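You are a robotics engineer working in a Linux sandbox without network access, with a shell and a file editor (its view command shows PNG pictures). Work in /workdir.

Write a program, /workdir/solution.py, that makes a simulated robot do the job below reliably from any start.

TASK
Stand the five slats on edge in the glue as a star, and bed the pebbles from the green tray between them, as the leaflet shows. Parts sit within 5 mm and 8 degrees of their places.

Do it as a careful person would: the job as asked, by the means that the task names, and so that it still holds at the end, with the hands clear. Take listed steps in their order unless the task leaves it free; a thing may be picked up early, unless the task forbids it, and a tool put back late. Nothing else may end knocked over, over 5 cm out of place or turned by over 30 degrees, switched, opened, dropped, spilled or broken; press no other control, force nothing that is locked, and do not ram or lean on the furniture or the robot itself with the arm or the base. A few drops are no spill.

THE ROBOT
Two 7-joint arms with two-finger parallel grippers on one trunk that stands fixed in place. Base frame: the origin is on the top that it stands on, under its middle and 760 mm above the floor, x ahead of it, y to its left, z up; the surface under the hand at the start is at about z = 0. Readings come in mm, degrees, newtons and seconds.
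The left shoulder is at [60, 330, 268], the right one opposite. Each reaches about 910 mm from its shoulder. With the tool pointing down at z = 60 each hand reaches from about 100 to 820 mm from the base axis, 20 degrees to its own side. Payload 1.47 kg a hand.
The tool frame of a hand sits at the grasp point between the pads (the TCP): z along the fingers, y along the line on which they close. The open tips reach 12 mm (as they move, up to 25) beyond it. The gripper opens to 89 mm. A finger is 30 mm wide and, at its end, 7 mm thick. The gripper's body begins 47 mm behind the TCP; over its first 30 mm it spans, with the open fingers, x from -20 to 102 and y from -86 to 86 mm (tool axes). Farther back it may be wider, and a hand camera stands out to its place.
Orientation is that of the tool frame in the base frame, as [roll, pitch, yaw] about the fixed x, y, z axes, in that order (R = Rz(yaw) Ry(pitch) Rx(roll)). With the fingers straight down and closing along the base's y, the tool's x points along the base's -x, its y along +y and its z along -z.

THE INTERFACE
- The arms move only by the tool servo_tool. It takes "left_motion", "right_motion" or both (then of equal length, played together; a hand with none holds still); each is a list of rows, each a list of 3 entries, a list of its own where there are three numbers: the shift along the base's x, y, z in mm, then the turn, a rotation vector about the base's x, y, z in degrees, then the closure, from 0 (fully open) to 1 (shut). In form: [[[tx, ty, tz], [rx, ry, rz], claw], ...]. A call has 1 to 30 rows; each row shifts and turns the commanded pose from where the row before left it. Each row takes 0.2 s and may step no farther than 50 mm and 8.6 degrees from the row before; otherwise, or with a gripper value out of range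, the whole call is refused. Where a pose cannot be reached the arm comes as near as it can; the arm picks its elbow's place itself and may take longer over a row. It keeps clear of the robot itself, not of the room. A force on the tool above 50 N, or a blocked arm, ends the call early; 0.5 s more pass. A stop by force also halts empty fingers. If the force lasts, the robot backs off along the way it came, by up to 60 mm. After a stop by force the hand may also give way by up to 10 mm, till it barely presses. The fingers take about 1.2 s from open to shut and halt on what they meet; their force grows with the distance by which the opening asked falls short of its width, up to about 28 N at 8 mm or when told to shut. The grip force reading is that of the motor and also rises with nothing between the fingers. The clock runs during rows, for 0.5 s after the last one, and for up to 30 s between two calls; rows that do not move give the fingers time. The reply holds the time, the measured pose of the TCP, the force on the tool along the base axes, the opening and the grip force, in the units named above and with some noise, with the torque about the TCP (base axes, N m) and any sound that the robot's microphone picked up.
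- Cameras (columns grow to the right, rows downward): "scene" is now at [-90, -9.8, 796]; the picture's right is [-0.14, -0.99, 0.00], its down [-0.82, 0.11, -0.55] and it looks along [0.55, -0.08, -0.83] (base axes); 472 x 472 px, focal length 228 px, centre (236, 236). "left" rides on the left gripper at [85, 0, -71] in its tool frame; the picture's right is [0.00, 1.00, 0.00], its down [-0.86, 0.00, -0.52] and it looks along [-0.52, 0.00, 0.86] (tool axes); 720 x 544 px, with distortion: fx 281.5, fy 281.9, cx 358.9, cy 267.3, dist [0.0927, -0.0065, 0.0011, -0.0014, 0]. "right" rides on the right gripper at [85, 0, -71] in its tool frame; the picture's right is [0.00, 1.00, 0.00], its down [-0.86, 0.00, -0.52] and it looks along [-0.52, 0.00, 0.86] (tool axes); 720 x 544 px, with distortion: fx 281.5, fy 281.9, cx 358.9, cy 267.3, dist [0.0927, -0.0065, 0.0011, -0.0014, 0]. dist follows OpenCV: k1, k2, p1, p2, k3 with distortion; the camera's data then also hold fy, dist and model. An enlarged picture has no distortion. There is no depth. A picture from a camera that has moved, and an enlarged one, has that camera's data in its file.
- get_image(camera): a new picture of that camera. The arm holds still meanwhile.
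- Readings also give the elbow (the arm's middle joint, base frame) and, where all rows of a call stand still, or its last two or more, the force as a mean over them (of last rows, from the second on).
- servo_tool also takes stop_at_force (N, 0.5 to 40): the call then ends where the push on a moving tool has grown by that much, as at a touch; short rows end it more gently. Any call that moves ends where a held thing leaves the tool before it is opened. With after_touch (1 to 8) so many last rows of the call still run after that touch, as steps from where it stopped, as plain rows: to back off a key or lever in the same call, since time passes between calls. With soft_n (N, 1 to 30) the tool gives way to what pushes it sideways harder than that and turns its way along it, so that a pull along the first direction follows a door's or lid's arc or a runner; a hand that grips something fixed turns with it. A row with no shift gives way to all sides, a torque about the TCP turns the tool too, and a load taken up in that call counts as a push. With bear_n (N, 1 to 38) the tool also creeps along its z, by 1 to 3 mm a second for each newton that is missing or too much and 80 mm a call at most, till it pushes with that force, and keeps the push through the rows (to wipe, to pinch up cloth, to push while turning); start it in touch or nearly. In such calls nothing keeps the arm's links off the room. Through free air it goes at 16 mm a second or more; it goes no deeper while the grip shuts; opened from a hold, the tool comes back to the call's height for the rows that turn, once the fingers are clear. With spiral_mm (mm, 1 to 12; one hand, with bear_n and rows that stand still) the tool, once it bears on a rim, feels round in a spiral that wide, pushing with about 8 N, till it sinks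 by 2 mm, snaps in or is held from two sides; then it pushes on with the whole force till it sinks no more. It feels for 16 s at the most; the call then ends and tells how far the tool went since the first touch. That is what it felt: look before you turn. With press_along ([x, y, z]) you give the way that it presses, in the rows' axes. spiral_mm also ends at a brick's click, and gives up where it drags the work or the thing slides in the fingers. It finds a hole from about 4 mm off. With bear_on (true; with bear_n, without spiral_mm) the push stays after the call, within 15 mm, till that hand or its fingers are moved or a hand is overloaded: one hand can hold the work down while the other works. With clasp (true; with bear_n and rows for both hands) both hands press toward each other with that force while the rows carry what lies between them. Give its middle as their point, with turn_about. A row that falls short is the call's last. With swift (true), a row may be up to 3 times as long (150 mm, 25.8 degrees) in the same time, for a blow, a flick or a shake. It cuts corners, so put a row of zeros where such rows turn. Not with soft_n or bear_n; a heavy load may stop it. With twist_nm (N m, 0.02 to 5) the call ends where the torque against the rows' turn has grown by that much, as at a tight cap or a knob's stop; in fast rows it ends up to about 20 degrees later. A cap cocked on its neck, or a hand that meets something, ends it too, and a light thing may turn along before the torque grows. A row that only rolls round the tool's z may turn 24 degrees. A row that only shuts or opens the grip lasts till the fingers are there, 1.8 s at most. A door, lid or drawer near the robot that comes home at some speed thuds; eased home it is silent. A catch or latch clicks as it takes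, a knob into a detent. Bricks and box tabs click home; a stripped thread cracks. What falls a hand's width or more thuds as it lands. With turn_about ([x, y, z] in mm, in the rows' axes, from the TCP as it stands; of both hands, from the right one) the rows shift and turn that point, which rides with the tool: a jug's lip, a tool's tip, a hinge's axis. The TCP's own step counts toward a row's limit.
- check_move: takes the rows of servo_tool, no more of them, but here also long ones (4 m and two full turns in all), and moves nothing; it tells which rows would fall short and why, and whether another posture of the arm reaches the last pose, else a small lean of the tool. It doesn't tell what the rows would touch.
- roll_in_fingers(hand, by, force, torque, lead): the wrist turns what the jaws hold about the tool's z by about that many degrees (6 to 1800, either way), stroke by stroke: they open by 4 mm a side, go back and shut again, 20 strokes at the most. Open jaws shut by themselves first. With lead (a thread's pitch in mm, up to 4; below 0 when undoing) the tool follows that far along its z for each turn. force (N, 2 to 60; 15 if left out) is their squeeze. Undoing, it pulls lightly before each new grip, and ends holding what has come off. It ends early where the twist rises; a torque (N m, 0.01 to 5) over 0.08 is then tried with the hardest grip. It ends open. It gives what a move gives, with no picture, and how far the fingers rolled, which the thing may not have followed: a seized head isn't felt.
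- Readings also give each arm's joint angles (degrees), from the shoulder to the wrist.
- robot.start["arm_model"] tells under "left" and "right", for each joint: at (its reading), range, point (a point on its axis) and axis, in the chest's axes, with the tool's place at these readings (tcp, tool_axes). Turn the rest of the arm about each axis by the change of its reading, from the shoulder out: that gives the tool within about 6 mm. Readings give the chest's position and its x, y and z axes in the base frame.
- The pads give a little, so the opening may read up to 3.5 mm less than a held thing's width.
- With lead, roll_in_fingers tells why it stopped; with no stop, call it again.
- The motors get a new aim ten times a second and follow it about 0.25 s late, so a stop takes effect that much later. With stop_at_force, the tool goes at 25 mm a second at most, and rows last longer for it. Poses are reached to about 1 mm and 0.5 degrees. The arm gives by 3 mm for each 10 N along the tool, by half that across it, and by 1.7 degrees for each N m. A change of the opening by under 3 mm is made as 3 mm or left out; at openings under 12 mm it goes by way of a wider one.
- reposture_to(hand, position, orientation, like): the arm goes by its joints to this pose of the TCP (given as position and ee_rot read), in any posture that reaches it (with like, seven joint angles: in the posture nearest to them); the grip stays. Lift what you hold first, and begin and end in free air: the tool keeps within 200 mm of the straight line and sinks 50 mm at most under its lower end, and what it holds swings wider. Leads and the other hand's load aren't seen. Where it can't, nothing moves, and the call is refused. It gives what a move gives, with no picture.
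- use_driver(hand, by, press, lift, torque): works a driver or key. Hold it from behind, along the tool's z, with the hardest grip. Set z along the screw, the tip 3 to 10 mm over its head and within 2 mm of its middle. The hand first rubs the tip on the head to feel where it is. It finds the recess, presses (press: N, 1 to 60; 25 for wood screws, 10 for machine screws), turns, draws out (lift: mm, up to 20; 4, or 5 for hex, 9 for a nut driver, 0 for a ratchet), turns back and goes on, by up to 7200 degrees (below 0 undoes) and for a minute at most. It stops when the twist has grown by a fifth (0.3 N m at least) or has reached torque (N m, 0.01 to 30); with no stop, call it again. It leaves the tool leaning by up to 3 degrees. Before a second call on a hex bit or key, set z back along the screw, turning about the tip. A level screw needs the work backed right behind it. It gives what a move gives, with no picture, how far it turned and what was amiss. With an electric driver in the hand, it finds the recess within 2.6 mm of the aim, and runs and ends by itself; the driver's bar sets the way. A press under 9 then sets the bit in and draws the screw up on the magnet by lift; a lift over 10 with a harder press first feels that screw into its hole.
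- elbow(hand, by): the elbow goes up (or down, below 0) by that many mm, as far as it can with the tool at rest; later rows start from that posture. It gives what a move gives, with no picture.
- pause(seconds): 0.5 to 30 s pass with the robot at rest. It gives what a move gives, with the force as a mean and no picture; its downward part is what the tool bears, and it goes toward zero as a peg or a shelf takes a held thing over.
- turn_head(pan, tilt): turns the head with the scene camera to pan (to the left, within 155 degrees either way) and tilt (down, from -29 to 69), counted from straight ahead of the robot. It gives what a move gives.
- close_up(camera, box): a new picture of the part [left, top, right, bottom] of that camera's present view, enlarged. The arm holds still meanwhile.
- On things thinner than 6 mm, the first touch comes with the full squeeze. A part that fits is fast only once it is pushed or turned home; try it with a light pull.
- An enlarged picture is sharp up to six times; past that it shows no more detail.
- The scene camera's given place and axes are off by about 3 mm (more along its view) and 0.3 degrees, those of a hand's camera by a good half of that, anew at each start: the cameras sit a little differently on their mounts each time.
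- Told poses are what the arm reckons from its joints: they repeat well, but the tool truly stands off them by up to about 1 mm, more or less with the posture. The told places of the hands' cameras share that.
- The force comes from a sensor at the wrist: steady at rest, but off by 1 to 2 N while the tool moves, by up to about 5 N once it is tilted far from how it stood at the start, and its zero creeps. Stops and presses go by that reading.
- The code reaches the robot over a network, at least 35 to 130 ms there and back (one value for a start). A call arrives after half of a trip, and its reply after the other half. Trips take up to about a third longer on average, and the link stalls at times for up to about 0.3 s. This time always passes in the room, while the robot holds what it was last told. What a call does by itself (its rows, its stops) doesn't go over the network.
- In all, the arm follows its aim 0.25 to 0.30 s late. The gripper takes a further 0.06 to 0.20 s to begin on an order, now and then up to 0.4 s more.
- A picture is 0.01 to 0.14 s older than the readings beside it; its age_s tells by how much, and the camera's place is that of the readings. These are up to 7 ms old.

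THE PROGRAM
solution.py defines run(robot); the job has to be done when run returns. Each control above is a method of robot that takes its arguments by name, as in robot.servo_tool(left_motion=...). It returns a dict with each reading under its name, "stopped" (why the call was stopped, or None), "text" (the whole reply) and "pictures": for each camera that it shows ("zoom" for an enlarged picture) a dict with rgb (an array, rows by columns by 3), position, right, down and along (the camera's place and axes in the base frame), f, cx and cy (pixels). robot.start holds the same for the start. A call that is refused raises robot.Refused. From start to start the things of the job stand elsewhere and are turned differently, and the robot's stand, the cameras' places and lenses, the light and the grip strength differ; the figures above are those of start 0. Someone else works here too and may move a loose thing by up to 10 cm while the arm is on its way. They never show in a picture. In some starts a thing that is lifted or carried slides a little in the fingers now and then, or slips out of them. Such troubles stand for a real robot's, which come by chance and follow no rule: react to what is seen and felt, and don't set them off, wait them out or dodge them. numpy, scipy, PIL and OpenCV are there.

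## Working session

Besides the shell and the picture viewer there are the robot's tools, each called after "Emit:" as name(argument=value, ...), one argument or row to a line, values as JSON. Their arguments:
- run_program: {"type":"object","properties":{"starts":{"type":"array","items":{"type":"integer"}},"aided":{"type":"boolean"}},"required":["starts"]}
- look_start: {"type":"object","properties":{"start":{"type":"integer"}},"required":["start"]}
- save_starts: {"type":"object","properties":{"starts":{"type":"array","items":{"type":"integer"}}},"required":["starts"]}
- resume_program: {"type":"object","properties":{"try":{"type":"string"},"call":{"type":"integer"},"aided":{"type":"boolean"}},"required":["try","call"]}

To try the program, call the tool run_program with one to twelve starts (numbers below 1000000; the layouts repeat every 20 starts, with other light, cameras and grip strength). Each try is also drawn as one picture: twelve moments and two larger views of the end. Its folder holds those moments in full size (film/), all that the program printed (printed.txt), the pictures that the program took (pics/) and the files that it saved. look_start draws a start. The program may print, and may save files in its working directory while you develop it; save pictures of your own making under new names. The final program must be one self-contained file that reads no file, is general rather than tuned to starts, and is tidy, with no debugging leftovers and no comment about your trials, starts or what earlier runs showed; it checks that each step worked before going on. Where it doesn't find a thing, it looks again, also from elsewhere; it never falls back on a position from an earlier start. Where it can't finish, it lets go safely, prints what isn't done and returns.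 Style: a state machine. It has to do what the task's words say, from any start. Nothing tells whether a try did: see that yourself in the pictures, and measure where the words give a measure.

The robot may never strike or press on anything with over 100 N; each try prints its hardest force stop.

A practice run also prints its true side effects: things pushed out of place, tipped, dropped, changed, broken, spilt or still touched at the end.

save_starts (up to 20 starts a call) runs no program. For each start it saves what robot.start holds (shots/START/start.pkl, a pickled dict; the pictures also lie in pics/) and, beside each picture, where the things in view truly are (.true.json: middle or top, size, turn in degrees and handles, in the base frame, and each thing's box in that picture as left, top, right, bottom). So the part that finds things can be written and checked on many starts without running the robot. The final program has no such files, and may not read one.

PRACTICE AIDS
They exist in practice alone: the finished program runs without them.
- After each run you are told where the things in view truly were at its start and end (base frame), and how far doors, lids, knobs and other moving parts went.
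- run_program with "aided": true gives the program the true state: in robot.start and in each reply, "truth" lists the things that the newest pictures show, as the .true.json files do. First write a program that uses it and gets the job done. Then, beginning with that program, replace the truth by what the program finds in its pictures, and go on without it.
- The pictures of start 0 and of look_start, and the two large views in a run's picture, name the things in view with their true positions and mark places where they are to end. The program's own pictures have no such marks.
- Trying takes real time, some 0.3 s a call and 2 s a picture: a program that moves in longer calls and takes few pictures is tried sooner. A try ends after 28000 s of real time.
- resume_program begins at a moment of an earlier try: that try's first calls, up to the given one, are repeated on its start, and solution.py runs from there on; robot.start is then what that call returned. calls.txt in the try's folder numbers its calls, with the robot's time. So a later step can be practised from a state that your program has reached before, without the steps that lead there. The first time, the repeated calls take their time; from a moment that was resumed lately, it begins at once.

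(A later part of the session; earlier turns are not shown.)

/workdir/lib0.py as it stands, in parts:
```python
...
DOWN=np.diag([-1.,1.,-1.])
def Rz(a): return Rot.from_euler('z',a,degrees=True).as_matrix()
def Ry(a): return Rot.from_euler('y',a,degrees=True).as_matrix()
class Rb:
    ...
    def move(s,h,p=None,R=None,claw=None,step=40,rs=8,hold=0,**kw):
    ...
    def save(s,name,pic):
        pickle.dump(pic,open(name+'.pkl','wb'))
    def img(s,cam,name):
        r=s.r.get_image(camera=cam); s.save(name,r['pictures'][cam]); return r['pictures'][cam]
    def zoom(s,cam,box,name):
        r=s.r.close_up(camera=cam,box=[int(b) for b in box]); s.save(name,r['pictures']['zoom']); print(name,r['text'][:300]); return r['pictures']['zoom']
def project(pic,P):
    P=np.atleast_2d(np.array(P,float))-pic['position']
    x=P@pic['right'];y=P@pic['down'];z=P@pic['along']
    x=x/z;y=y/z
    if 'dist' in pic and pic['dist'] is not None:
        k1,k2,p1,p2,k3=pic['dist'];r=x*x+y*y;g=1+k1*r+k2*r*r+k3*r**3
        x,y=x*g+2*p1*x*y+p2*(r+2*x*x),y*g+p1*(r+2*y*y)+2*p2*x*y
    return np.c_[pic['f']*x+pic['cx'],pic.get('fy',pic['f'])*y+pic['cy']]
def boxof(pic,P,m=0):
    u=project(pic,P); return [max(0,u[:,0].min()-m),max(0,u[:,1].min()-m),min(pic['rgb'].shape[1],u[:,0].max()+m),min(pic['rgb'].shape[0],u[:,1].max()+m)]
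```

```bash
cd /workdir; cat > tl.py <<'EOF'
import pickle,cv2,numpy as np,sys,json,glob
def L(run,name): return pickle.load(open(glob.glob(f'/workdir/runs/{run}*')[0]+f'/{name}.pkl','rb'))
def show(ims,out='tmp/a.png',s=1,rot=False,cols=2):
    o=[]
    for im in ims:
        if rot: im=cv2.rotate(im,cv2.ROTATE_180)
        if im.ndim==2: im=np.dstack([im]*3)
        o.append(cv2.resize(im,None,fx=s,fy=s,interpolation=cv2.INTER_CUBIC if s>=1 else cv2.INTER_AREA))
    H=max(i.shape[0] for i in o);W=max(i.shape[1] for i in o)
    cols=min(cols,len(o)); rows=-(-len(o)//cols)
    M=np.zeros((H*rows,W*cols,3),np.uint8)
    for k,i in enumerate(o): M[k//cols*H:k//cols*H+i.shape[0],k%cols*W:k%cols*W+i.shape[1]]=i
    cv2.imwrite('/workdir/'+out,M[:,:,::-1])
EOF
python3 -c "
from tl import *
show([L('004','leafz')['rgb']],'tmp/a.png',1.6,True)
show([L('004','leafz2')['rgb'],L('004','leafz3')['rgb']],'tmp/b.png',1,True)
show([L('004',n)['rgb'] for n in ['boardz','boardz2','rackz','trayz']],'tmp/c.png',1,True)
"
```

```text
(no output)
```

View /workdir/tmp/a.png

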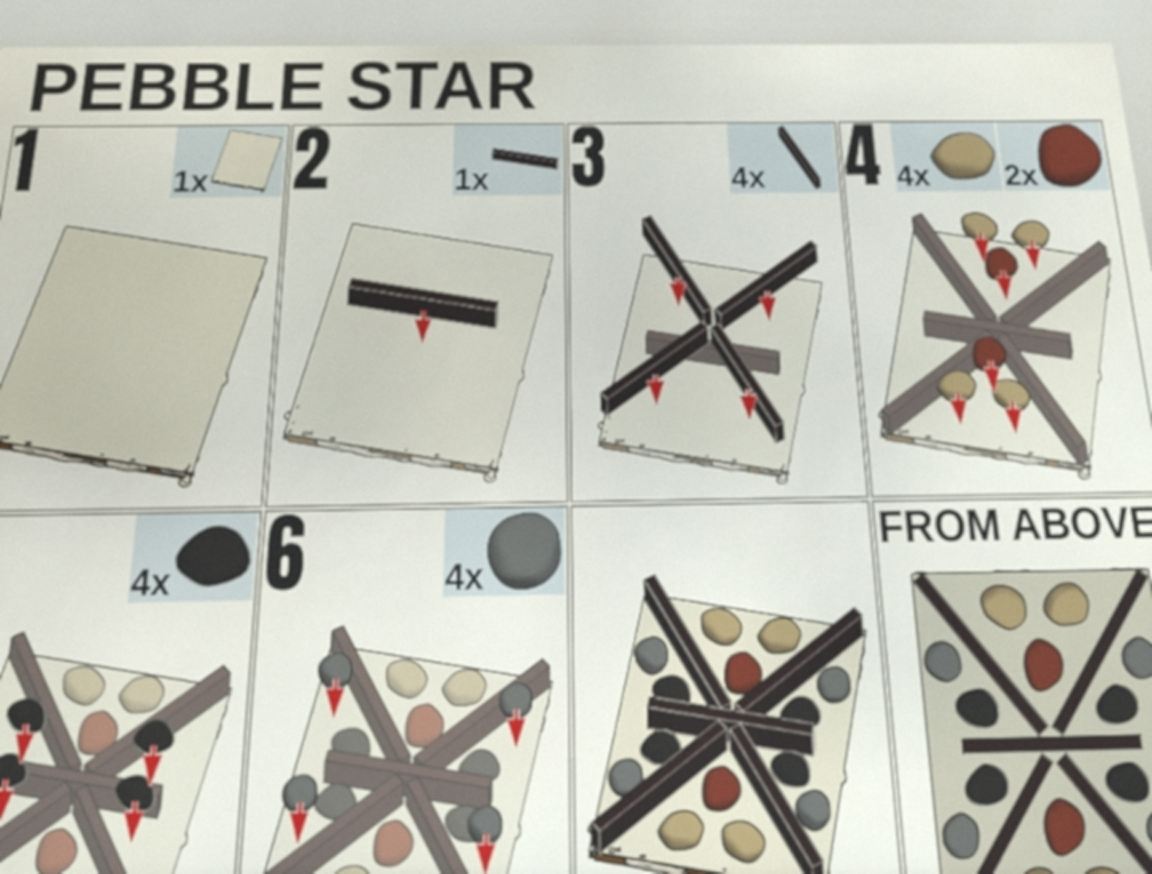

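View /workdir/tmp/b.png

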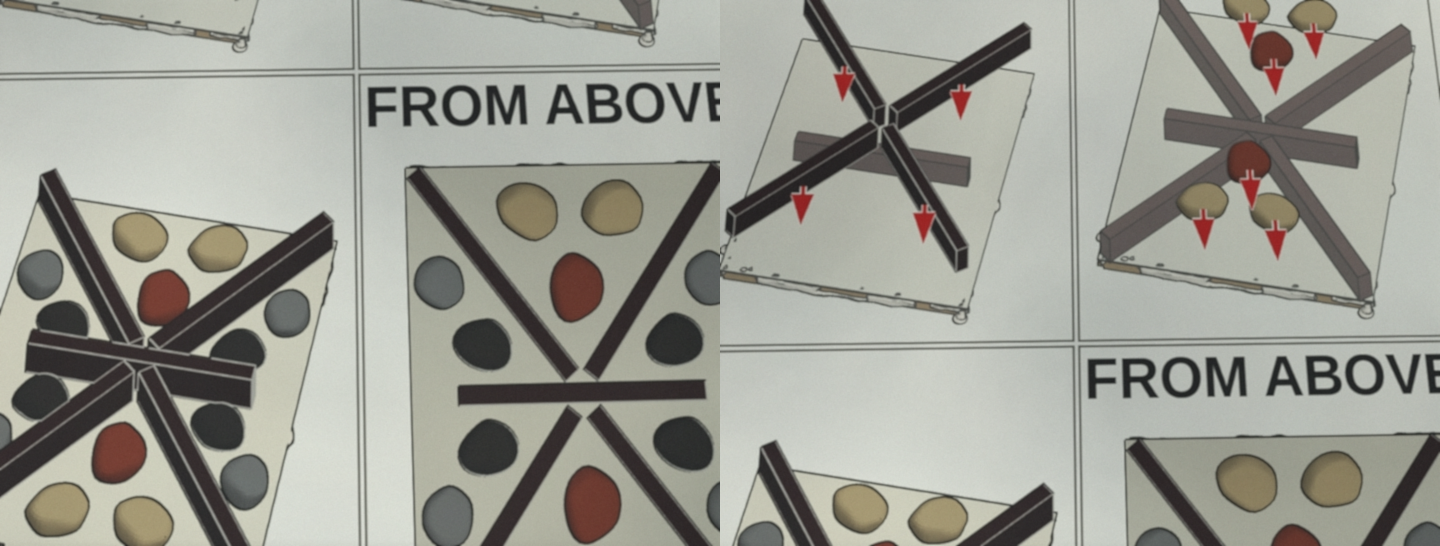

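View /workdir/tmp/c.png

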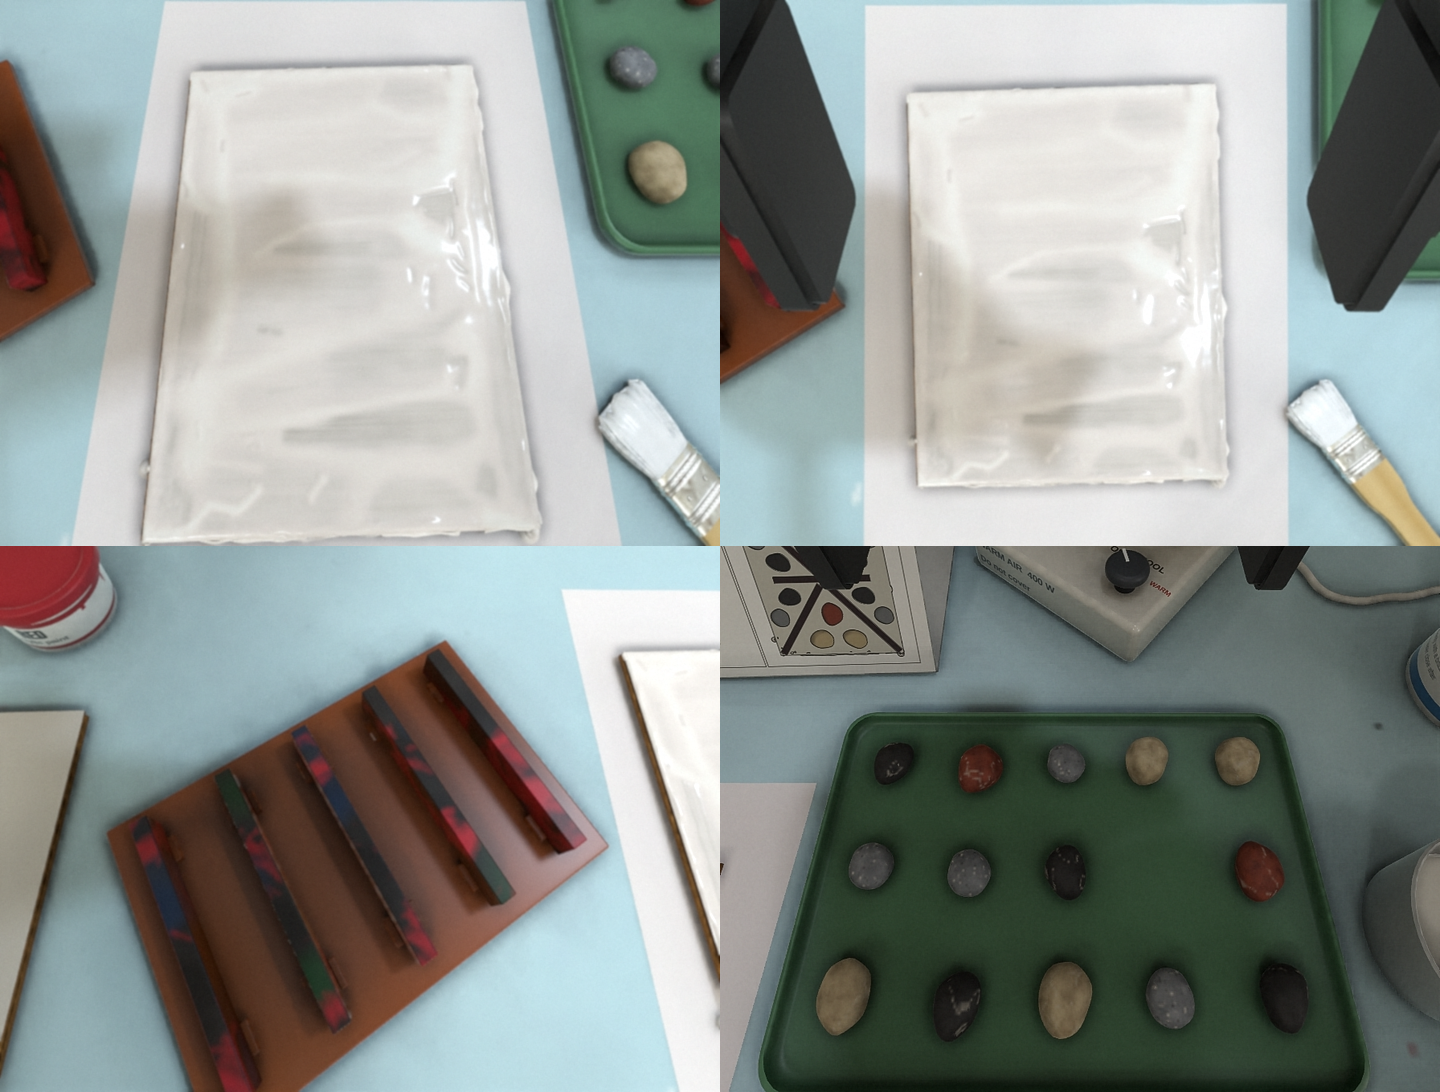

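```bash
cd /workdir; cat >> lib0.py <<'EOF'
def ray(pic,uv):
    uv=np.atleast_2d(np.array(uv,float))
    x=(uv[:,0]-pic['cx'])/pic['f'];y=(uv[:,1]-pic['cy'])/pic.get('fy',pic['f'])
    if pic.get('dist') is not None:
        q=cv2.undistortPoints(np.c_[x,y].reshape(-1,1,2),np.eye(3),np.array(pic['dist'])).reshape(-1,2);x,y=q[:,0],q[:,1]
    return x[:,None]*pic['right']+y[:,None]*pic['down']+pic['along']
def tri(obs):
    A=np.zeros((3,3));b=np.zeros(3)
    for pic,uv in obs:
        d=ray(pic,uv)[0];d/=np.linalg.norm(d);M=np.eye(3)-np.outer(d,d);A+=M;b+=M@pic['position']
    return np.linalg.solve(A,b)
def ortho(pic,c,z,w,h,res,yaw=0):
    # rows: -x (far is up), cols: -y
    j,i=np.meshgrid(np.arange(int(w/res)),np.arange(int(h/res)))
    a=(h/2-(i+.5)*res);b=(w/2-(j+.5)*res)
    cs,sn=np.cos(np.radians(yaw)),np.sin(np.radians(yaw))
    P=np.c_[(c[0]+a*cs-b*sn).ravel(),(c[1]+a*sn+b*cs).ravel(),np.full(a.size,z)]
    u=project(pic,P).astype(np.float32).reshape(a.shape+(2,))
    return cv2.remap(pic['rgb'],u[...,0],u[...,1],cv2.INTER_CUBIC)
EOF
python3 -c "
from tl import *; from lib0 import *
a=L('003','leafz');b=L('004','leafz2');c=L('004','leafz')
# centre of the plan, top-left corner
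print(tri([(a,(720-940/1.6,546-402/1.6)),(b,(720-582,546-392))]))
print(tri([(a,(720-847/1.6,546-283/1.6)),(b,(720-405,546-167))]))
print(tri([(a,(720-823/1.6,546-228/1.6)),(b,(720-357,546-72))]))
"
```

```text
[ 602.51738597 -158.03487535   61.6957222 ]
[ 622.78136211 -117.98771549  107.01514966]
[ 629.53354653 -106.66274419  128.6794529 ]
```

```bash
cd /workdir; cat >> lib0.py <<'EOF'
CAM=np.array([85.,0,-71])
def campose(c,R): return np.array(c,float)-R@CAM
EOF
cat lib0.py > solution.py; cat >> solution.py <<'EOF'
def run(robot):
    b=Rb(robot)
    b.move('left',[400,200,280])
    R=Ry(-35)@DOWN
    b.move('right',campose([420,-158,260],R),R)
    b.move('right',campose([420,-158,150],R),R)
    p=b.img('right','leaf')
    C=np.array([602,-158,62]);up=np.array([.41,0,.91]);ri=np.array([0,-1,0])
    b.zoom('right',boxof(p,[C+up*58+ri*45,C-up*58-ri*45]),'plan')
    for k,(a,c) in enumerate([(1,1),(1,-1),(-1,1),(-1,-1)]):
        u=project(p,C+up*a*26+ri*c*10)[0]
        b.zoom('right',[u[0]-60,u[1]-45,u[0]+60,u[1]+45],f'plan{k}')
    b.move('right',[400,-300,250],DOWN)
    # fingers
    b.move('left',[200,100,200],DOWN)
    for cl in [0,.3,.5,.6,.7,.8,.9,1]:
        b.move('left',[200,100,60],DOWN,claw=cl,hold=4)
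        b.zoom('left',[200,230,520,472],f'fing{int(cl*100)}')
        b.move('left',[200,100,35],DOWN)
        b.move('left',[200,100,5],DOWN,step=1,stop_at_force=3)
        b.last=robot.pause(seconds=0.5); print('   rest',b.last['left_position'],b.last['left_force'],b.last['left_wrist_torque'],b.last['left_opening'])
        b.move('left',[200,100,60],DOWN)
    b.move('left',[300,100,200],DOWN,claw=.7)
    b.move('left',[330,60,200],Rz(-90)@DOWN)
    R=Rz(90)@Ry(-45)@DOWN
    b.move('right',campose([330,-200,260],R),R)
    p=b.img('right','side')
    b.zoom('right',boxof(p,[[270,60,260],[390,60,165]]),'sidez')
    b.move('left',[330,60,200],Rz(0)@DOWN)
    b.zoom('right',boxof(p,[[270,60,260],[390,60,165]]),'sidez2')
EOF
```

```text
(no output)
```

Emit:
run_program(
  starts=[2],
  aided=true,
)

```text
start 2: the program ran to its end; ended at 93 s after 69 calls; force stops 0; side effects: none; picture: runs/005_start2/film.png
truly, at the start (base frame, mm): painted slat middle [308.0, 251.0, 19.0], turned -58.0 degrees; painted slat middle [329.0, 217.0, 19.0], turned -58.0 degrees; painted slat middle [350.0, 183.0, 19.0], turned -58.0 degrees; painted slat middle [371.0, 149.0, 19.0], turned -58.0 degrees; painted slat middle [392.0, 115.0, 19.0], turned -58.0 degrees; oval pebble middle [504.0, -254.0, 13.0], turned -5.0 degrees; oval pebble middle [450.0, -403.0, 13.0], turned 4.0 degrees; oval pebble middle [509.0, -402.0, 12.0], turned -11.0 degrees; oval pebble middle [395.0, -302.0, 12.0], turned -10.0 degrees; oval pebble middle [509.0, -350.0, 12.0], turned -10.0 degrees; oval pebble middle [396.0, -201.0, 12.0], turned 4.0 degrees; oval pebble middle [507.0, -202.0, 12.0], turned -23.0 degrees; oval pebble middle [393.0, -253.0, 12.0], turned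 -20.0 degrees; oval pebble middle [396.0, -403.0, 12.0], turned -15.0 degrees; oval pebble middle [449.0, -303.0, 12.0], turned 12.0 degrees; oval pebble middle [448.0, -253.0, 12.0], turned 16.0 degrees
truly, at the end (base frame, mm): painted slat middle [308.0, 251.0, 19.0], turned -58.0 degrees; painted slat middle [329.0, 217.0, 19.0], turned -58.0 degrees; painted slat middle [350.0, 183.0, 19.0], turned -58.0 degrees; painted slat middle [371.0, 149.0, 19.0], turned -58.0 degrees; painted slat middle [392.0, 115.0, 19.0], turned -58.0 degrees; oval pebble middle [504.0, -254.0, 13.0], turned -5.0 degrees; oval pebble middle [509.0, -402.0, 12.0], turned -11.0 degrees; oval pebble middle [395.0, -302.0, 12.0], turned -10.0 degrees; oval pebble middle [509.0, -350.0, 12.0], turned -10.0 degrees; oval pebble middle [396.0, -201.0, 12.0], turned 4.0 degrees; oval pebble middle [507.0, -202.0, 12.0], turned -23.0 degrees; oval pebble middle [393.0, -253.0, 12.0], turned -20.0 degrees; oval pebble middle [449.0, -303.0, 12.0], turned 12.0 degrees; oval pebble middle [448.0, -253.0, 12.0], turned 16.0 degrees; oval pebble middle [507.0, -303.0, 12.0], turned 16.0 degrees; oval pebble middle [452.0, -202.0, 12.0], turned 19.0 degrees
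the tool changed by as much as was asked; the commanded pose now lies on the row's line, as far along as the tool got t 61.9 []
   rest [199.0, 99.9, 25.7] [-0.1, 0.0, 0.3] [0.01, -0.01, 0.0] 18.0
move left [200. 100.  60.] -> [199.8 100.6  59.6] [-179.7, 0.1, 179.9] F [0.2, -0.2, -0.4] op 18.0 gf 0.0 stop None t 63.9 []
move left [200. 100.  60.] -> [201.2  99.8  60.6] [-179.9, -0.5, -179.5] F [0.0, 0.3, -0.2] op 8.0 gf 0.1 stop None t 65.6 []
fing90 2.32 times; it has an f, cx and cy of its own
move left [200. 100.  35.] -> [199.6  99.6  34.2] [179.9, 0.2, 179.8] F [-0.3, 0.3, 0.0] op 8.0 gf 0.1 stop None t 66.7 []
move left [200. 100.   5.] -> [199.9  99.7  25.5] [179.9, 0.2, 179.8] F [-0.4, -0.1, 0.1] op 8.0 gf 0.0 stop stopped in row 11 (left hand): the force on the tool changed by as much as was asked; the commanded pose now lies on the row's line, as far along as the tool got t 69.5 []
   rest [200.0, 99.6, 25.6] [-0.3, -0.1, 0.0] [0.03, -0.04, 0.0] 8.0
move left [200. 100.  60.] -> [199.1 100.8  59.2] [179.9, -0.2, -179.8] F [-0.8, 0.2, -0.2] op 8.0 gf 0.0 stop None t 71.6 []
move left [200. 100.  60.] -> [200.   99.3  60.4] [179.9, 0.3, 179.7] F [-0.1, 0.0, -0.1] op 0.0 gf 22.7 stop None t 73.3 []
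fing100 2.32 times; it has an f, cx and cy of its own
move left [200. 100.  35.] -> [200.2 100.2  35.5] [179.8, -0.3, -179.8] F [0.0, 0.0, 0.1] op 0.0 gf 22.4 stop None t 74.3 []
move left [200. 100.   5.] -> [200.2  99.8  24.8] [-179.6, -0.3, -179.8] F [-0.5, 0.1, 0.8] op 0.0 gf 22.3 stop stopped in row 1 (left hand): the force on the tool changed by as much as was asked; the commanded pose now lies on the row's line, as far along as the tool got t 78.7 []
   rest [200.3, 99.6, 24.8] [-0.2, 0.1, 0.2] [0.03, -0.02, -0.01] 0.0
move left [200. 100.  60.] -> [200.2 101.1  59.5] [-179.9, 0.4, 179.8] F [-0.2, -0.2, -0.5] op 0.0 gf 22.2 stop None t 80.8 []
move left [300. 100. 200.] -> [300.3  99.8 200.7] [179.7, -0.2, -179.8] F [-0.1, 0.0, 0.3] op 26.9 gf 0.1 stop None t 82.4 []
move left [330.  60. 200.] -> [330.3  59.9 199.9] [-179.8, -0.2, 89.8] F [0.0, 0.0, -0.1] op 26.9 gf 0.0 stop None t 86.3 []
move right [330.  -89.7 269.9] -> [ 337.9 -112.7  267.9] [175.2, 40.5, -103.1] F [0.4, 0.1, -0.3] op 88.7 gf 0.0 stop None t 89.4 []
sidez 5.51 times; it has an f, cx and cy of its own
move left [330.  60. 200.] -> [330.3  60.3 199.5] [179.7, 0.0, -179.6] F [-0.1, 0.0, -0.1] op 26.9 gf 0.0 stop None t 92.8 []
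sidez2 5.51 times; it has an f, cx and cy of its own
```

```bash
cd /workdir; cut -c1-150 runs/005_start2/printed.txt | head -60; python3 -c "
from tl import *
show([L('005','plan')['rgb']],'tmp/a.png',1.5,True)
show([L('005',n)['rgb'] for n in ['fing0','fing50','fing70','fing100','sidez','sidez2']],'tmp/b.png',.7,False,3)
"
```

```text
move left [400. 200. 280.] -> [399.7 200.1 279.5] [-179.8, 0.0, 180.0] F [-0.3, -0.1, 0.4] op 88.7 gf 0.1 stop None t 1.5 []
move right [ 530.4 -158.   250.6] -> [ 531.  -157.6  250.7] [-179.8, 34.8, 179.9] F [0.2, 0.1, 0.3] op 88.7 gf 0.0 stop None t 3.4 []
move right [ 530.4 -158.   140.6] -> [ 530.  -158.6  141. ] [179.8, 35.5, -179.9] F [0.0, 0.0, 0.3] op 88.7 gf 0.0 stop None t 4.6 []
plan 3.34 times; it has an f, cx and cy of its own
plan0 6.03 times; it has an f, cx and cy of its own
plan1 6.03 times; it has an f, cx and cy of its own
plan2 6.03 times; it has an f, cx and cy of its own
plan3 6.03 times; it has an f, cx and cy of its own
move right [ 400. -300.  250.] -> [ 398.7 -299.6  249.9] [179.8, -0.3, -179.9] F [0.3, 0.5, 0.4] op 88.7 gf 0.0 stop None t 7.9 []
move left [200. 100. 200.] -> [199.9 101.  199.3] [179.9, 0.2, -180.0] F [-0.1, 0.4, -0.1] op 88.7 gf 0.1 stop None t 9.7 []
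move left [200. 100.  60.] -> [199.7 100.1  61.4] [-179.9, 0.0, 180.0] F [-0.2, -0.1, 0.0] op 88.7 gf 0.0 stop None t 12.0 []
fing0 2.32 times; it has an f, cx and cy of its own
move left [200. 100.  35.] -> [200.1  99.8  34.7] [180.0, 0.0, -179.9] F [-0.2, 0.3, 0.0] op 88.7 gf 0.0 stop None t 13.1 []
move left [200. 100.   5.] -> [200.7  99.3  13.3] [-179.9, 0.0, 180.0] F [-0.2, 0.5, 0.7] op 88.7 gf 0.0 stop stopped in row 24 (left hand): the force
   rest [200.7, 99.3, 13.4] [-0.1, 0.3, 0.6] [-0.05, -0.02, 0.0] 88.7
move left [200. 100.  60.] -> [199.5 100.7  59.1] [179.8, -0.2, 180.0] F [-0.3, 0.0, -0.2] op 88.7 gf 0.1 stop None t 20.8 []
move left [200. 100.  60.] -> [200.5  99.4  60.4] [-179.8, 0.1, 180.0] F [-0.3, -0.1, 0.0] op 62.1 gf 0.0 stop None t 22.4 []
fing30 2.32 times; it has an f, cx and cy of its own
move left [200. 100.  35.] -> [199.3 101.   35.2] [179.6, -0.3, -179.9] F [-0.4, 0.2, -0.1] op 62.1 gf 0.1 stop None t 23.5 []
move left [200. 100.   5.] -> [200.1  99.8  20.9] [179.9, 0.1, -180.0] F [0.1, 0.6, 1.2] op 62.1 gf 0.0 stop stopped in row 1 (left hand): the force o
   rest [200.1, 99.7, 20.9] [-0.1, 0.5, 0.9] [-0.03, -0.01, -0.02] 62.1
move left [200. 100.  60.] -> [199.4 100.5  60.4] [-179.8, 0.1, 179.9] F [-0.2, 0.3, -0.3] op 62.1 gf 0.0 stop None t 31.1 []
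move left [200. 100.  60.] -> [200.3 100.1  59.5] [-179.8, 0.0, 179.9] F [-0.2, 0.1, 0.0] op 44.0 gf 0.0 stop None t 32.8 []
fing50 2.32 times; it has an f, cx and cy of its own
move left [200. 100.  35.] -> [200.3 100.3  34.9] [179.7, -0.2, -179.8] F [-0.4, 0.2, 0.3] op 44.0 gf 0.1 stop None t 33.8 []
move left [200. 100.   5.] -> [200.2 100.1  24.2] [179.8, -0.1, -179.8] F [-0.5, 0.6, 0.9] op 44.0 gf 0.1 stop stopped in row 13 (left hand): the forc
   rest [200.3, 99.9, 24.2] [-0.3, 0.2, 0.2] [-0.02, -0.04, 0.0] 44.0
move left [200. 100.  60.] -> [199.9 100.6  59.6] [-180.0, 0.0, 179.7] F [-0.1, -0.1, 0.1] op 44.0 gf 0.1 stop None t 39.2 []
move left [200. 100.  60.] -> [199.6  99.3  60.6] [179.9, 0.0, -179.8] F [-0.2, 0.0, -0.1] op 36.0 gf 0.1 stop None t 40.8 []
fing60 2.32 times; it has an f, cx and cy of its own
move left [200. 100.  35.] -> [200.5 100.3  34.9] [179.8, -0.1, -179.8] F [-0.1, 0.0, 0.3] op 36.0 gf 0.2 stop None t 41.9 []
move left [200. 100.   5.] -> [200.3  99.5  25. ] [-179.9, 0.0, 179.9] F [0.0, -0.1, 0.7] op 36.0 gf 0.0 stop stopped in row 12 (left hand): the force
   rest [200.2, 99.5, 25.0] [-0.1, -0.1, 0.6] [0.01, -0.05, -0.01] 36.0
move left [200. 100.  60.] -> [199.4 100.7  59.9] [-179.7, 0.1, -180.0] F [-0.4, 0.0, -0.2] op 36.0 gf 0.1 stop None t 47.0 []
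move left [200. 100.  60.] -> [200.2  99.8  59.5] [179.6, 0.0, 179.9] F [-0.1, 0.1, -0.2] op 26.9 gf 0.1 stop None t 48.7 []
fing70 2.32 times; it has an f, cx and cy of its own
move left [200. 100.  35.] -> [200.1 100.2  35.5] [-179.9, -0.1, -180.0] F [-0.6, 0.2, 0.2] op 26.9 gf 0.0 stop None t 49.8 []
move left [200. 100.   5.] -> [201.1  99.7  25.3] [-179.9, 0.0, 179.9] F [0.1, 0.3, 0.2] op 26.9 gf 0.0 stop stopped in row 1 (left hand): the force o
   rest [201.0, 99.7, 25.3] [0.0, 0.1, 0.0] [-0.01, -0.02, -0.01] 26.9
move left [200. 100.  60.] -> [199.  100.8  59.4] [-179.7, 0.1, 180.0] F [-0.2, -0.2, -0.2] op 26.9 gf 0.0 stop None t 56.1 []
move left [200. 100.  60.] -> [200.9  99.6  60.7] [-179.9, 0.0, 180.0] F [-0.2, 0.0, 0.2] op 18.0 gf 0.1 stop None t 57.8 []
fing80 2.32 times; it has an f, cx and cy of its own
move left [200. 100.  35.] -> [199.8 100.3  34.5] [179.5, 0.0, 180.0] F [-0.2, -0.1, 0.0] op 18.0 gf 0.1 stop None t 58.9 []
move left [200. 100.   5.] -> [199.   99.9  25.7] [179.7, 0.0, 180.0] F [-0.1, 0.0, 0.5] op 18.0 gf 0.0 stop stopped in row 12 (left hand): the force 
   rest [199.0, 99.9, 25.7] [-0.1, 0.0, 0.3] [0.01, -0.01, 0.0] 18.0
move left [200. 100.  60.] -> [199.8 100.6  59.6] [-179.7, 0.1, 179.9] F [0.2, -0.2, -0.4] op 18.0 gf 0.0 stop None t 63.9 []
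move left [200. 100.  60.] -> [201.2  99.8  60.6] [-179.9, -0.5, -179.5] F [0.0, 0.3, -0.2] op 8.0 gf 0.1 stop None t 65.6 []
fing90 2.32 times; it has an f, cx and cy of its own
move left [200. 100.  35.] -> [199.6  99.6  34.2] [179.9, 0.2, 179.8] F [-0.3, 0.3, 0.0] op 8.0 gf 0.1 stop None t 66.7 []
move left [200. 100.   5.] -> [199.9  99.7  25.5] [179.9, 0.2, 179.8] F [-0.4, -0.1, 0.1] op 8.0 gf 0.0 stop stopped in row 11 (left hand): the force 
   rest [200.0, 99.6, 25.6] [-0.3, -0.1, 0.0] [0.03, -0.04, 0.0] 8.0
move left [200. 100.  60.] -> [199.1 100.8  59.2] [179.9, -0.2, -179.8] F [-0.8, 0.2, -0.2] op 8.0 gf 0.0 stop None t 71.6 []
move left [200. 100.  60.] -> [200.   99.3  60.4] [179.9, 0.3, 179.7] F [-0.1, 0.0, -0.1] op 0.0 gf 22.7 stop None t 73.3 []
fing100 2.32 times; it has an f, cx and cy of its own
move left [200. 100.  35.] -> [200.2 100.2  35.5] [179.8, -0.3, -179.8] F [0.0, 0.0, 0.1] op 0.0 gf 22.4 stop None t 74.3 []
move left [200. 100.   5.] -> [200.2  99.8  24.8] [-179.6, -0.3, -179.8] F [-0.5, 0.1, 0.8] op 0.0 gf 22.3 stop stopped in row 1 (left hand): the forc
   rest [200.3, 99.6, 24.8] [-0.2, 0.1, 0.2] [0.03, -0.02, -0.01] 0.0
move left [200. 100.  60.] -> [200.2 101.1  59.5] [-179.9, 0.4, 179.8] F [-0.2, -0.2, -0.5] op 0.0 gf 22.2 stop None t 80.8 []
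move left [300. 100. 200.] -> [300.3  99.8 200.7] [179.7, -0.2, -179.8] F [-0.1, 0.0, 0.3] op 26.9 gf 0.1 stop None t 82.4 []
move left [330.  60. 200.] -> [330.3  59.9 199.9] [-179.8, -0.2, 89.8] F [0.0, 0.0, -0.1] op 26.9 gf 0.0 stop None t 86.3 []
```

View /workdir/tmp/a.png

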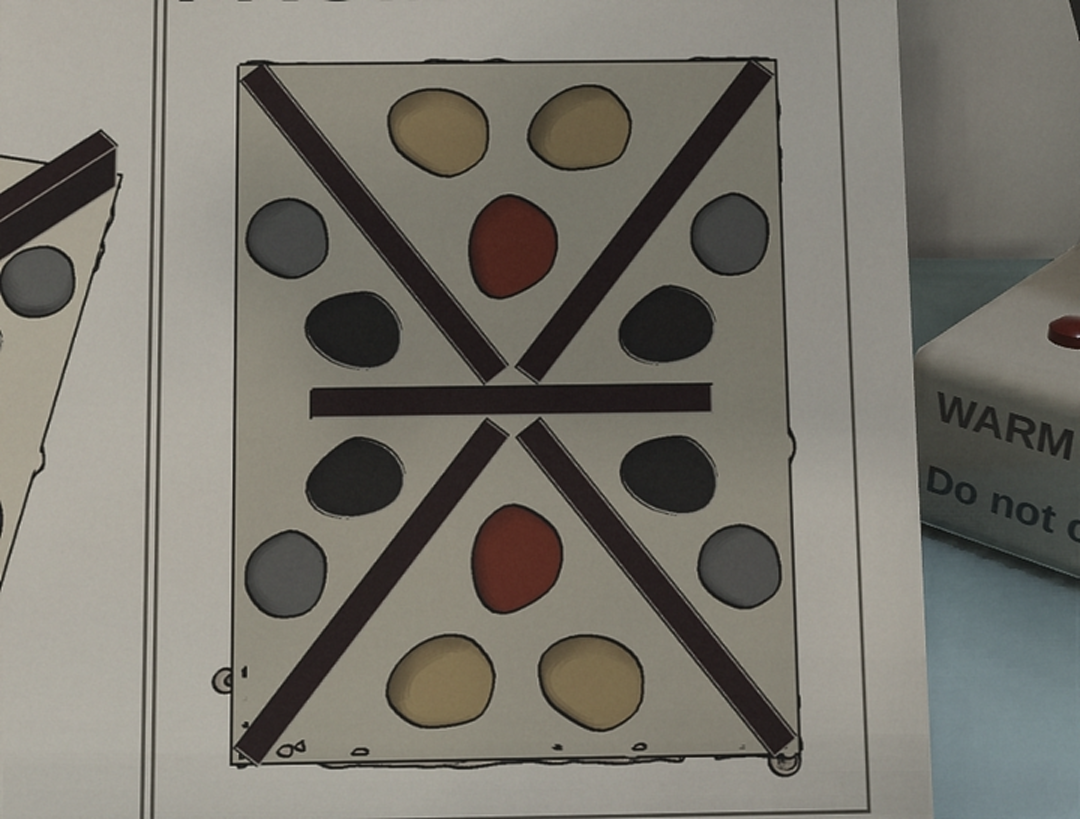

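View /workdir/tmp/b.png

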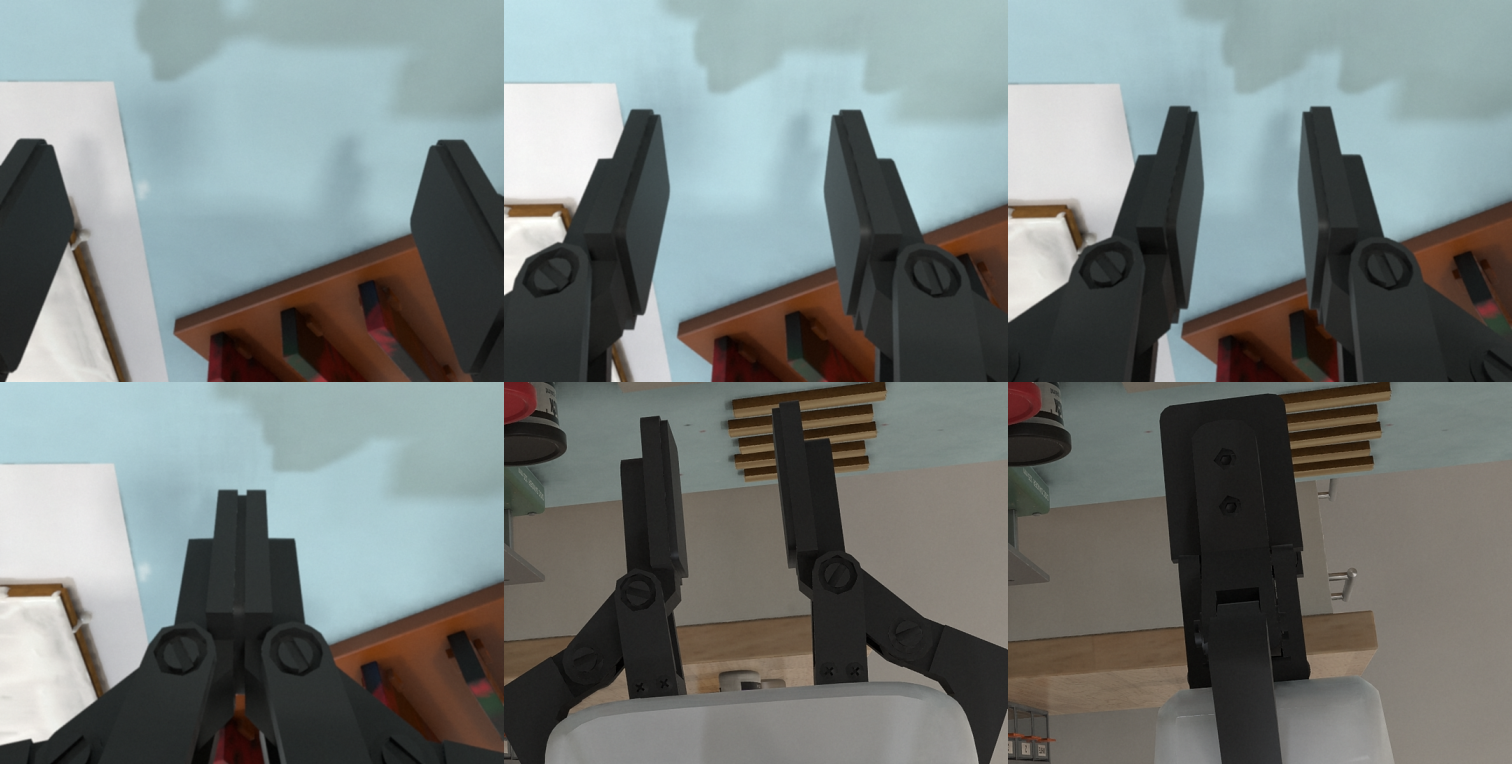

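```bash
cd /workdir; cat > an1.py <<'EOF'
from tl import *; from lib0 import *
a=L('004','boardz');b=L('004','boardz2')
# board corners triangulated (rotated picture coordinates)
for u,v in [((191,71),(907,92)),((473,66),(1216,85)),((143,541),(918,486))]:
    print(tri([(a,(719-u[0],545-u[1])),(b,(719-(v[0]-720),545-v[1]))]))
show([ortho(a,(365,-50),7,220,260,.33),ortho(b,(365,-50),7,220,260,.33)],'tmp/a.png')
# finger geometry in tool frame
import json
for n,op in [('fing100',0),('fing70',26.9),('fing50',44)]:
    p=L('005',n); print(n,p['f'],p['cx'],p['cy'])
p=L('005','fing100')
tp=dict(p); tp['position']=np.array([85.,0,-71]); tp['right']=np.array([0,1.,0]); tp['down']=np.array([-.856,0,-.517]); tp['along']=np.array([-.517,0,.856])
def onx(uv,x):
    d=ray(tp,uv)[0]; return (tp['position']+d*(x-85)/d[0]).round(1)
for uv,x in [((218,490),15),((266,490),15),((206,612),15),((273,612),15),((189,539),7.5),((296,539),7.5)]:
    print(uv,onx((uv[0]/.7,(uv[1]-382)/.7),x))
p=L('005','sidez');q=L('005','sidez2')
show([p['rgb'],q['rgb']],'tmp/b.png',1,True)
EOF
python3 an1.py
```

```text
[449.37083157  29.357792     9.10586498]
[ 451.22292525 -119.6622483    10.65800749]
[258.23695355  26.20632445   1.19910877]
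fing100 651.8 356.8 89.9
fing70 651.8 356.8 89.9
fing50 651.8 356.8 89.9
(218, 490) [15.  -8.1 22.7]
(266, 490) [15.   4.1 22.7]
(206, 612) [ 15.   -8.1 -14.8]
(273, 612) [ 15.    4.3 -14.8]
(189, 539) [  7.5 -14.9  12.7]
(296, 539) [ 7.5 11.3 12.7]
```

View /workdir/tmp/a.png

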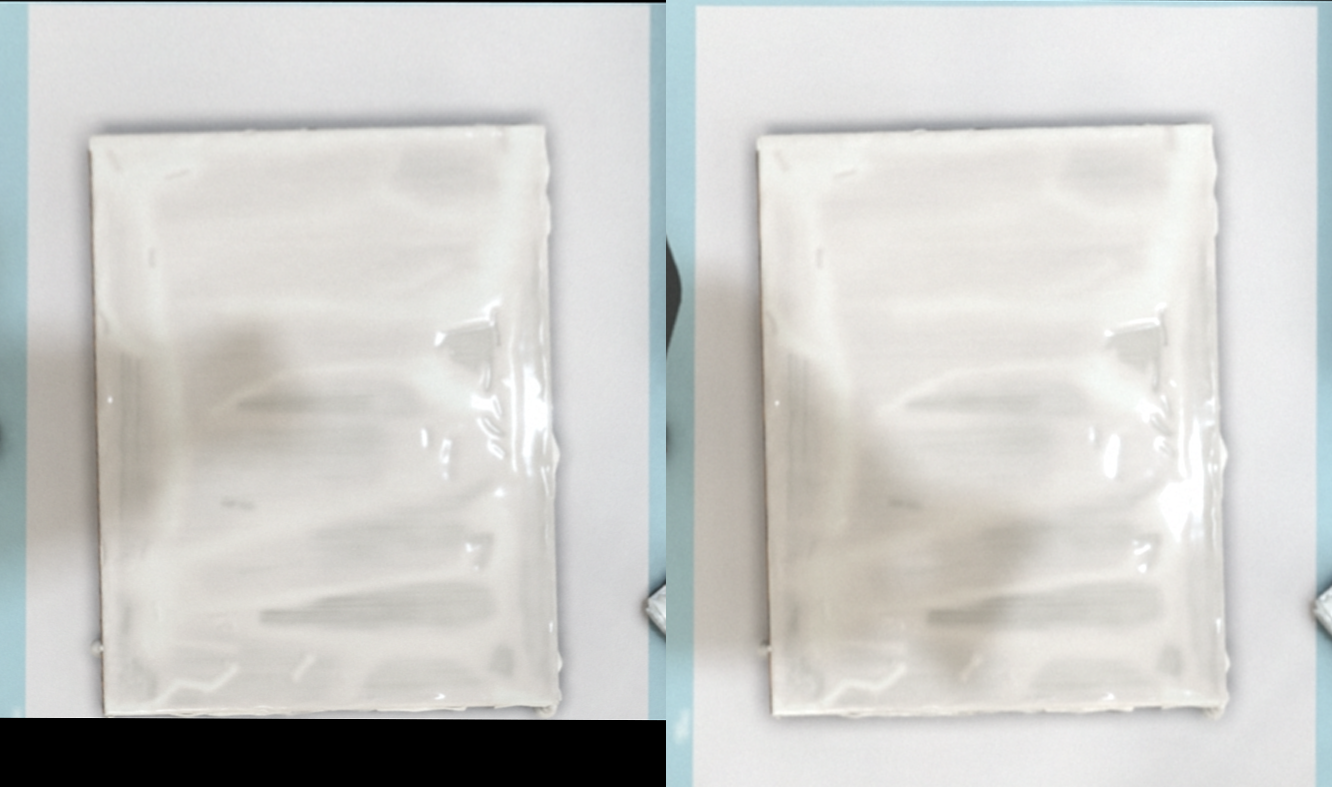

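View /workdir/tmp/b.png

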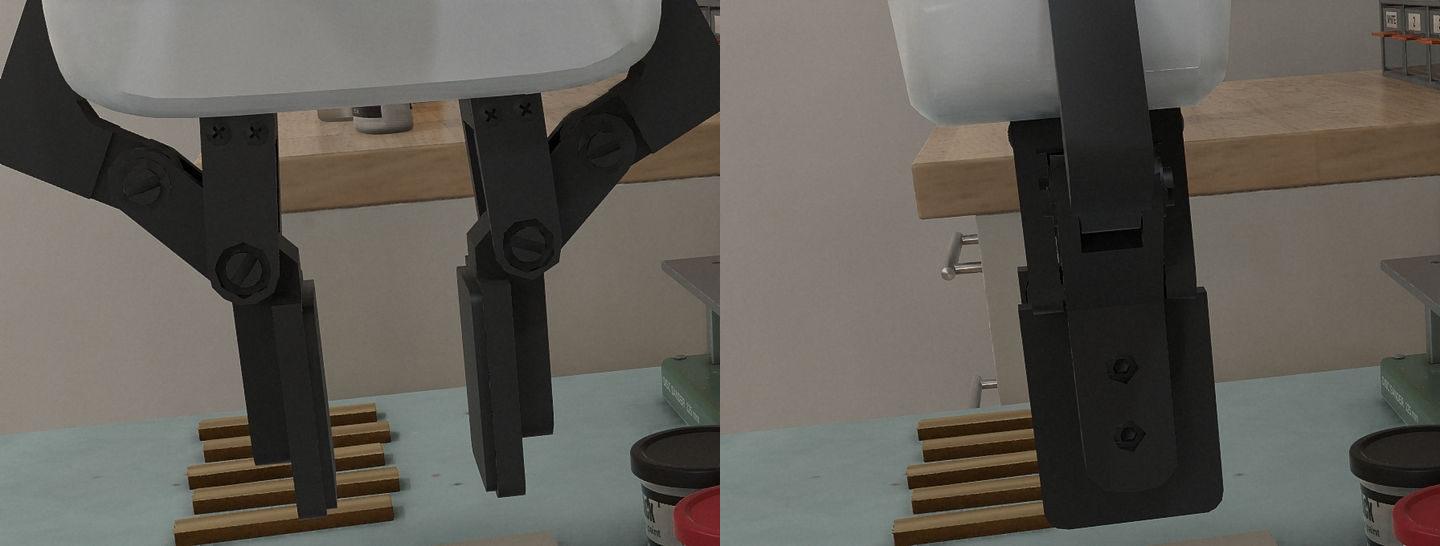

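```bash
cd /workdir; cat > an2.py <<'EOF'
from tl import *; from lib0 import *
from scipy import ndimage as ni
p=L('005','plan'); im=cv2.rotate(p['rgb'],cv2.ROTATE_180).astype(np.float32)
g=im.mean(2)
c=np.array([(239,65),(776,60),(800,754),(231,764)])/1.5
# refine border lines (dark line)
def line(a,b):
    n=np.array([-(b-a)[1],(b-a)[0]]);n/=np.linalg.norm(n)
    pts=[]
    for t in np.linspace(.08,.92,120):
        q=a+(b-a)*t; s=np.arange(-4,4.01,.1)
        v=ni.map_coordinates(g,[q[1]+s*n[1],q[0]+s*n[0]],order=3)
        pts.append(q+n*s[v.argmin()])
    pts=np.array(pts,np.float32); l=cv2.fitLine(pts,cv2.DIST_WELSCH,0.3,.01,.01).ravel()
    return np.cross([l[2],l[3],1],[l[2]+l[0],l[3]+l[1],1])
ls=[line(c[i],c[(i+1)%4]) for i in range(4)]
cc=np.array([np.cross(ls[i-1],ls[i]) for i in range(4)]);cc=cc[:,:2]/cc[:,2:]
print(cc*1.5)
S=6;W,H=170,210
dst=np.array([(-75,-95),(75,-95),(75,95),(-75,95)])*S+[W*S/2,H*S/2]
Hm=cv2.getPerspectiveTransform(cc.astype(np.float32),dst.astype(np.float32))
r=cv2.warpPerspective(im,Hm,(W*S,H*S),flags=cv2.INTER_CUBIC)
np.save('tmp/plan.npy',r)
rg=cv2.GaussianBlur(r,(0,0),1)
bg=cv2.morphologyEx(rg,cv2.MORPH_CLOSE,np.ones((181,181)));bg=cv2.GaussianBlur(bg,(0,0),20)
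d=np.abs(rg/bg-1).max(2)
m=(d>.3).astype(np.uint8)
m[:int((H/2-94.3)*S)]=0;m[int((H/2+94.3)*S):]=0;m[:,:int((W/2-74.3)*S)]=0;m[:,int((W/2+74.3)*S):]=0
m=cv2.morphologyEx(m,cv2.MORPH_OPEN,np.ones((2,2)))
m=ni.binary_fill_holes(cv2.morphologyEx(m,cv2.MORPH_CLOSE,np.ones((3,3)))).astype(np.uint8)
m=cv2.morphologyEx(m,cv2.MORPH_OPEN,cv2.getStructuringElement(2,(9,9)))
cs,_=cv2.findContours(m,cv2.RETR_EXTERNAL,cv2.CHAIN_APPROX_NONE)
o=np.clip(r*1.5,0,255).astype(np.uint8)
out=[]
for k in cs:
    if cv2.contourArea(k)<100*S*S: continue
    cv2.drawContours(o,[k],-1,(0,255,0),1)
    P=k[:,0].astype(float); X=np.c_[(H*S/2-P[:,1])/S,(W*S/2-P[:,0])/S].astype(np.float32)  # board x (far), y (left)
    M=cv2.moments(X); cx,cy=M['m10']/M['m00'],M['m01']/M['m00']
    ang=.5*np.degrees(np.arctan2(2*M['mu11'],M['mu20']-M['mu02']))
    e=np.array([np.cos(np.radians(ang)),np.sin(np.radians(ang))]);f=np.array([-e[1],e[0]])
    a=(X-[cx,cy])@e;b=(X-[cx,cy])@f
    bc=np.array([cx,cy])+e*(a.max()+a.min())/2+f*(b.max()+b.min())/2
    col=r[int(H*S/2-cx*S),int(W*S/2-cy*S)].round()
    print(f'{cx:7.2f} {cy:7.2f} box {bc.round(2)} ang {ang:7.1f} size {np.ptp(a):.1f} {np.ptp(b):.1f}',col)
    out.append((cx,cy,ang,X,col))
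pickle.dump(out,open('tmp/plan.pkl','wb'))
show([o],s=.8)
EOF
python3 an2.py
```

```text
[[237.54950721  63.74600396]
 [775.02760413  59.40125128]
 [799.10699746 753.54911471]
 [230.38049129 763.89496209]]
 -75.21  -20.49 box [-75.02 -20.22] ang    66.5 size 29.6 24.7 [124. 107.  79.]
 -74.95   19.31 box [-75.08  19.77] ang   -72.9 size 29.8 24.4 [127. 112.  82.]
 -45.68  -60.85 box [-45.63 -61.12] ang    54.3 size 23.6 22.2 [81. 80. 77.]
 -45.99   60.65 box [-45.83  60.75] ang   -23.2 size 23.8 22.1 [80. 79. 76.]
 -42.69   -0.47 box [-43.32  -0.65] ang   -17.0 size 29.8 24.7 [87. 44. 35.]
 -20.74  -42.51 box [-20.37 -42.17] ang    81.2 size 26.5 21.4 [35. 34. 33.]
 -20.68   42.24 box [-20.47  42.63] ang   -70.6 size 27.3 21.1 [36. 36. 34.]
 -50.10  -37.70 box [-50.36 -37.85] ang    38.0 size 109.6 9.3 [39. 31. 32.]
 -50.24   37.59 box [-50.16  38.44] ang   -38.0 size 111.2 10.0 [42. 34. 33.]
  19.83   42.51 box [20.13 42.96] ang    81.5 size 26.5 21.7 [31. 30. 29.]
  19.92  -42.82 box [ 20.13 -42.37] ang   -71.1 size 27.3 21.1 [31. 29. 29.]
  45.45   60.80 box [45.54 60.49] ang    55.6 size 23.6 22.2 [71. 72. 70.]
  45.12  -60.96 box [ 45.26 -60.86] ang   -23.1 size 23.8 22.1 [67. 68. 67.]
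  42.48   -0.45 box [41.86 -0.57] ang   -17.1 size 29.8 24.8 [73. 37. 28.]
  75.29   19.09 box [75.52 19.37] ang    66.2 size 29.6 24.7 [118. 102.  76.]
  75.55  -20.19 box [ 75.46 -19.72] ang   -73.0 size 29.9 24.5 [108.  93.  70.]
  25.24  -18.94 box [ 25.18 -27.  ] ang   -47.1 size 158.9 79.2 [33. 28. 28.]
  49.83   37.44 box [49.96 37.53] ang    38.0 size 109.2 9.3 [33. 28. 26.]
```

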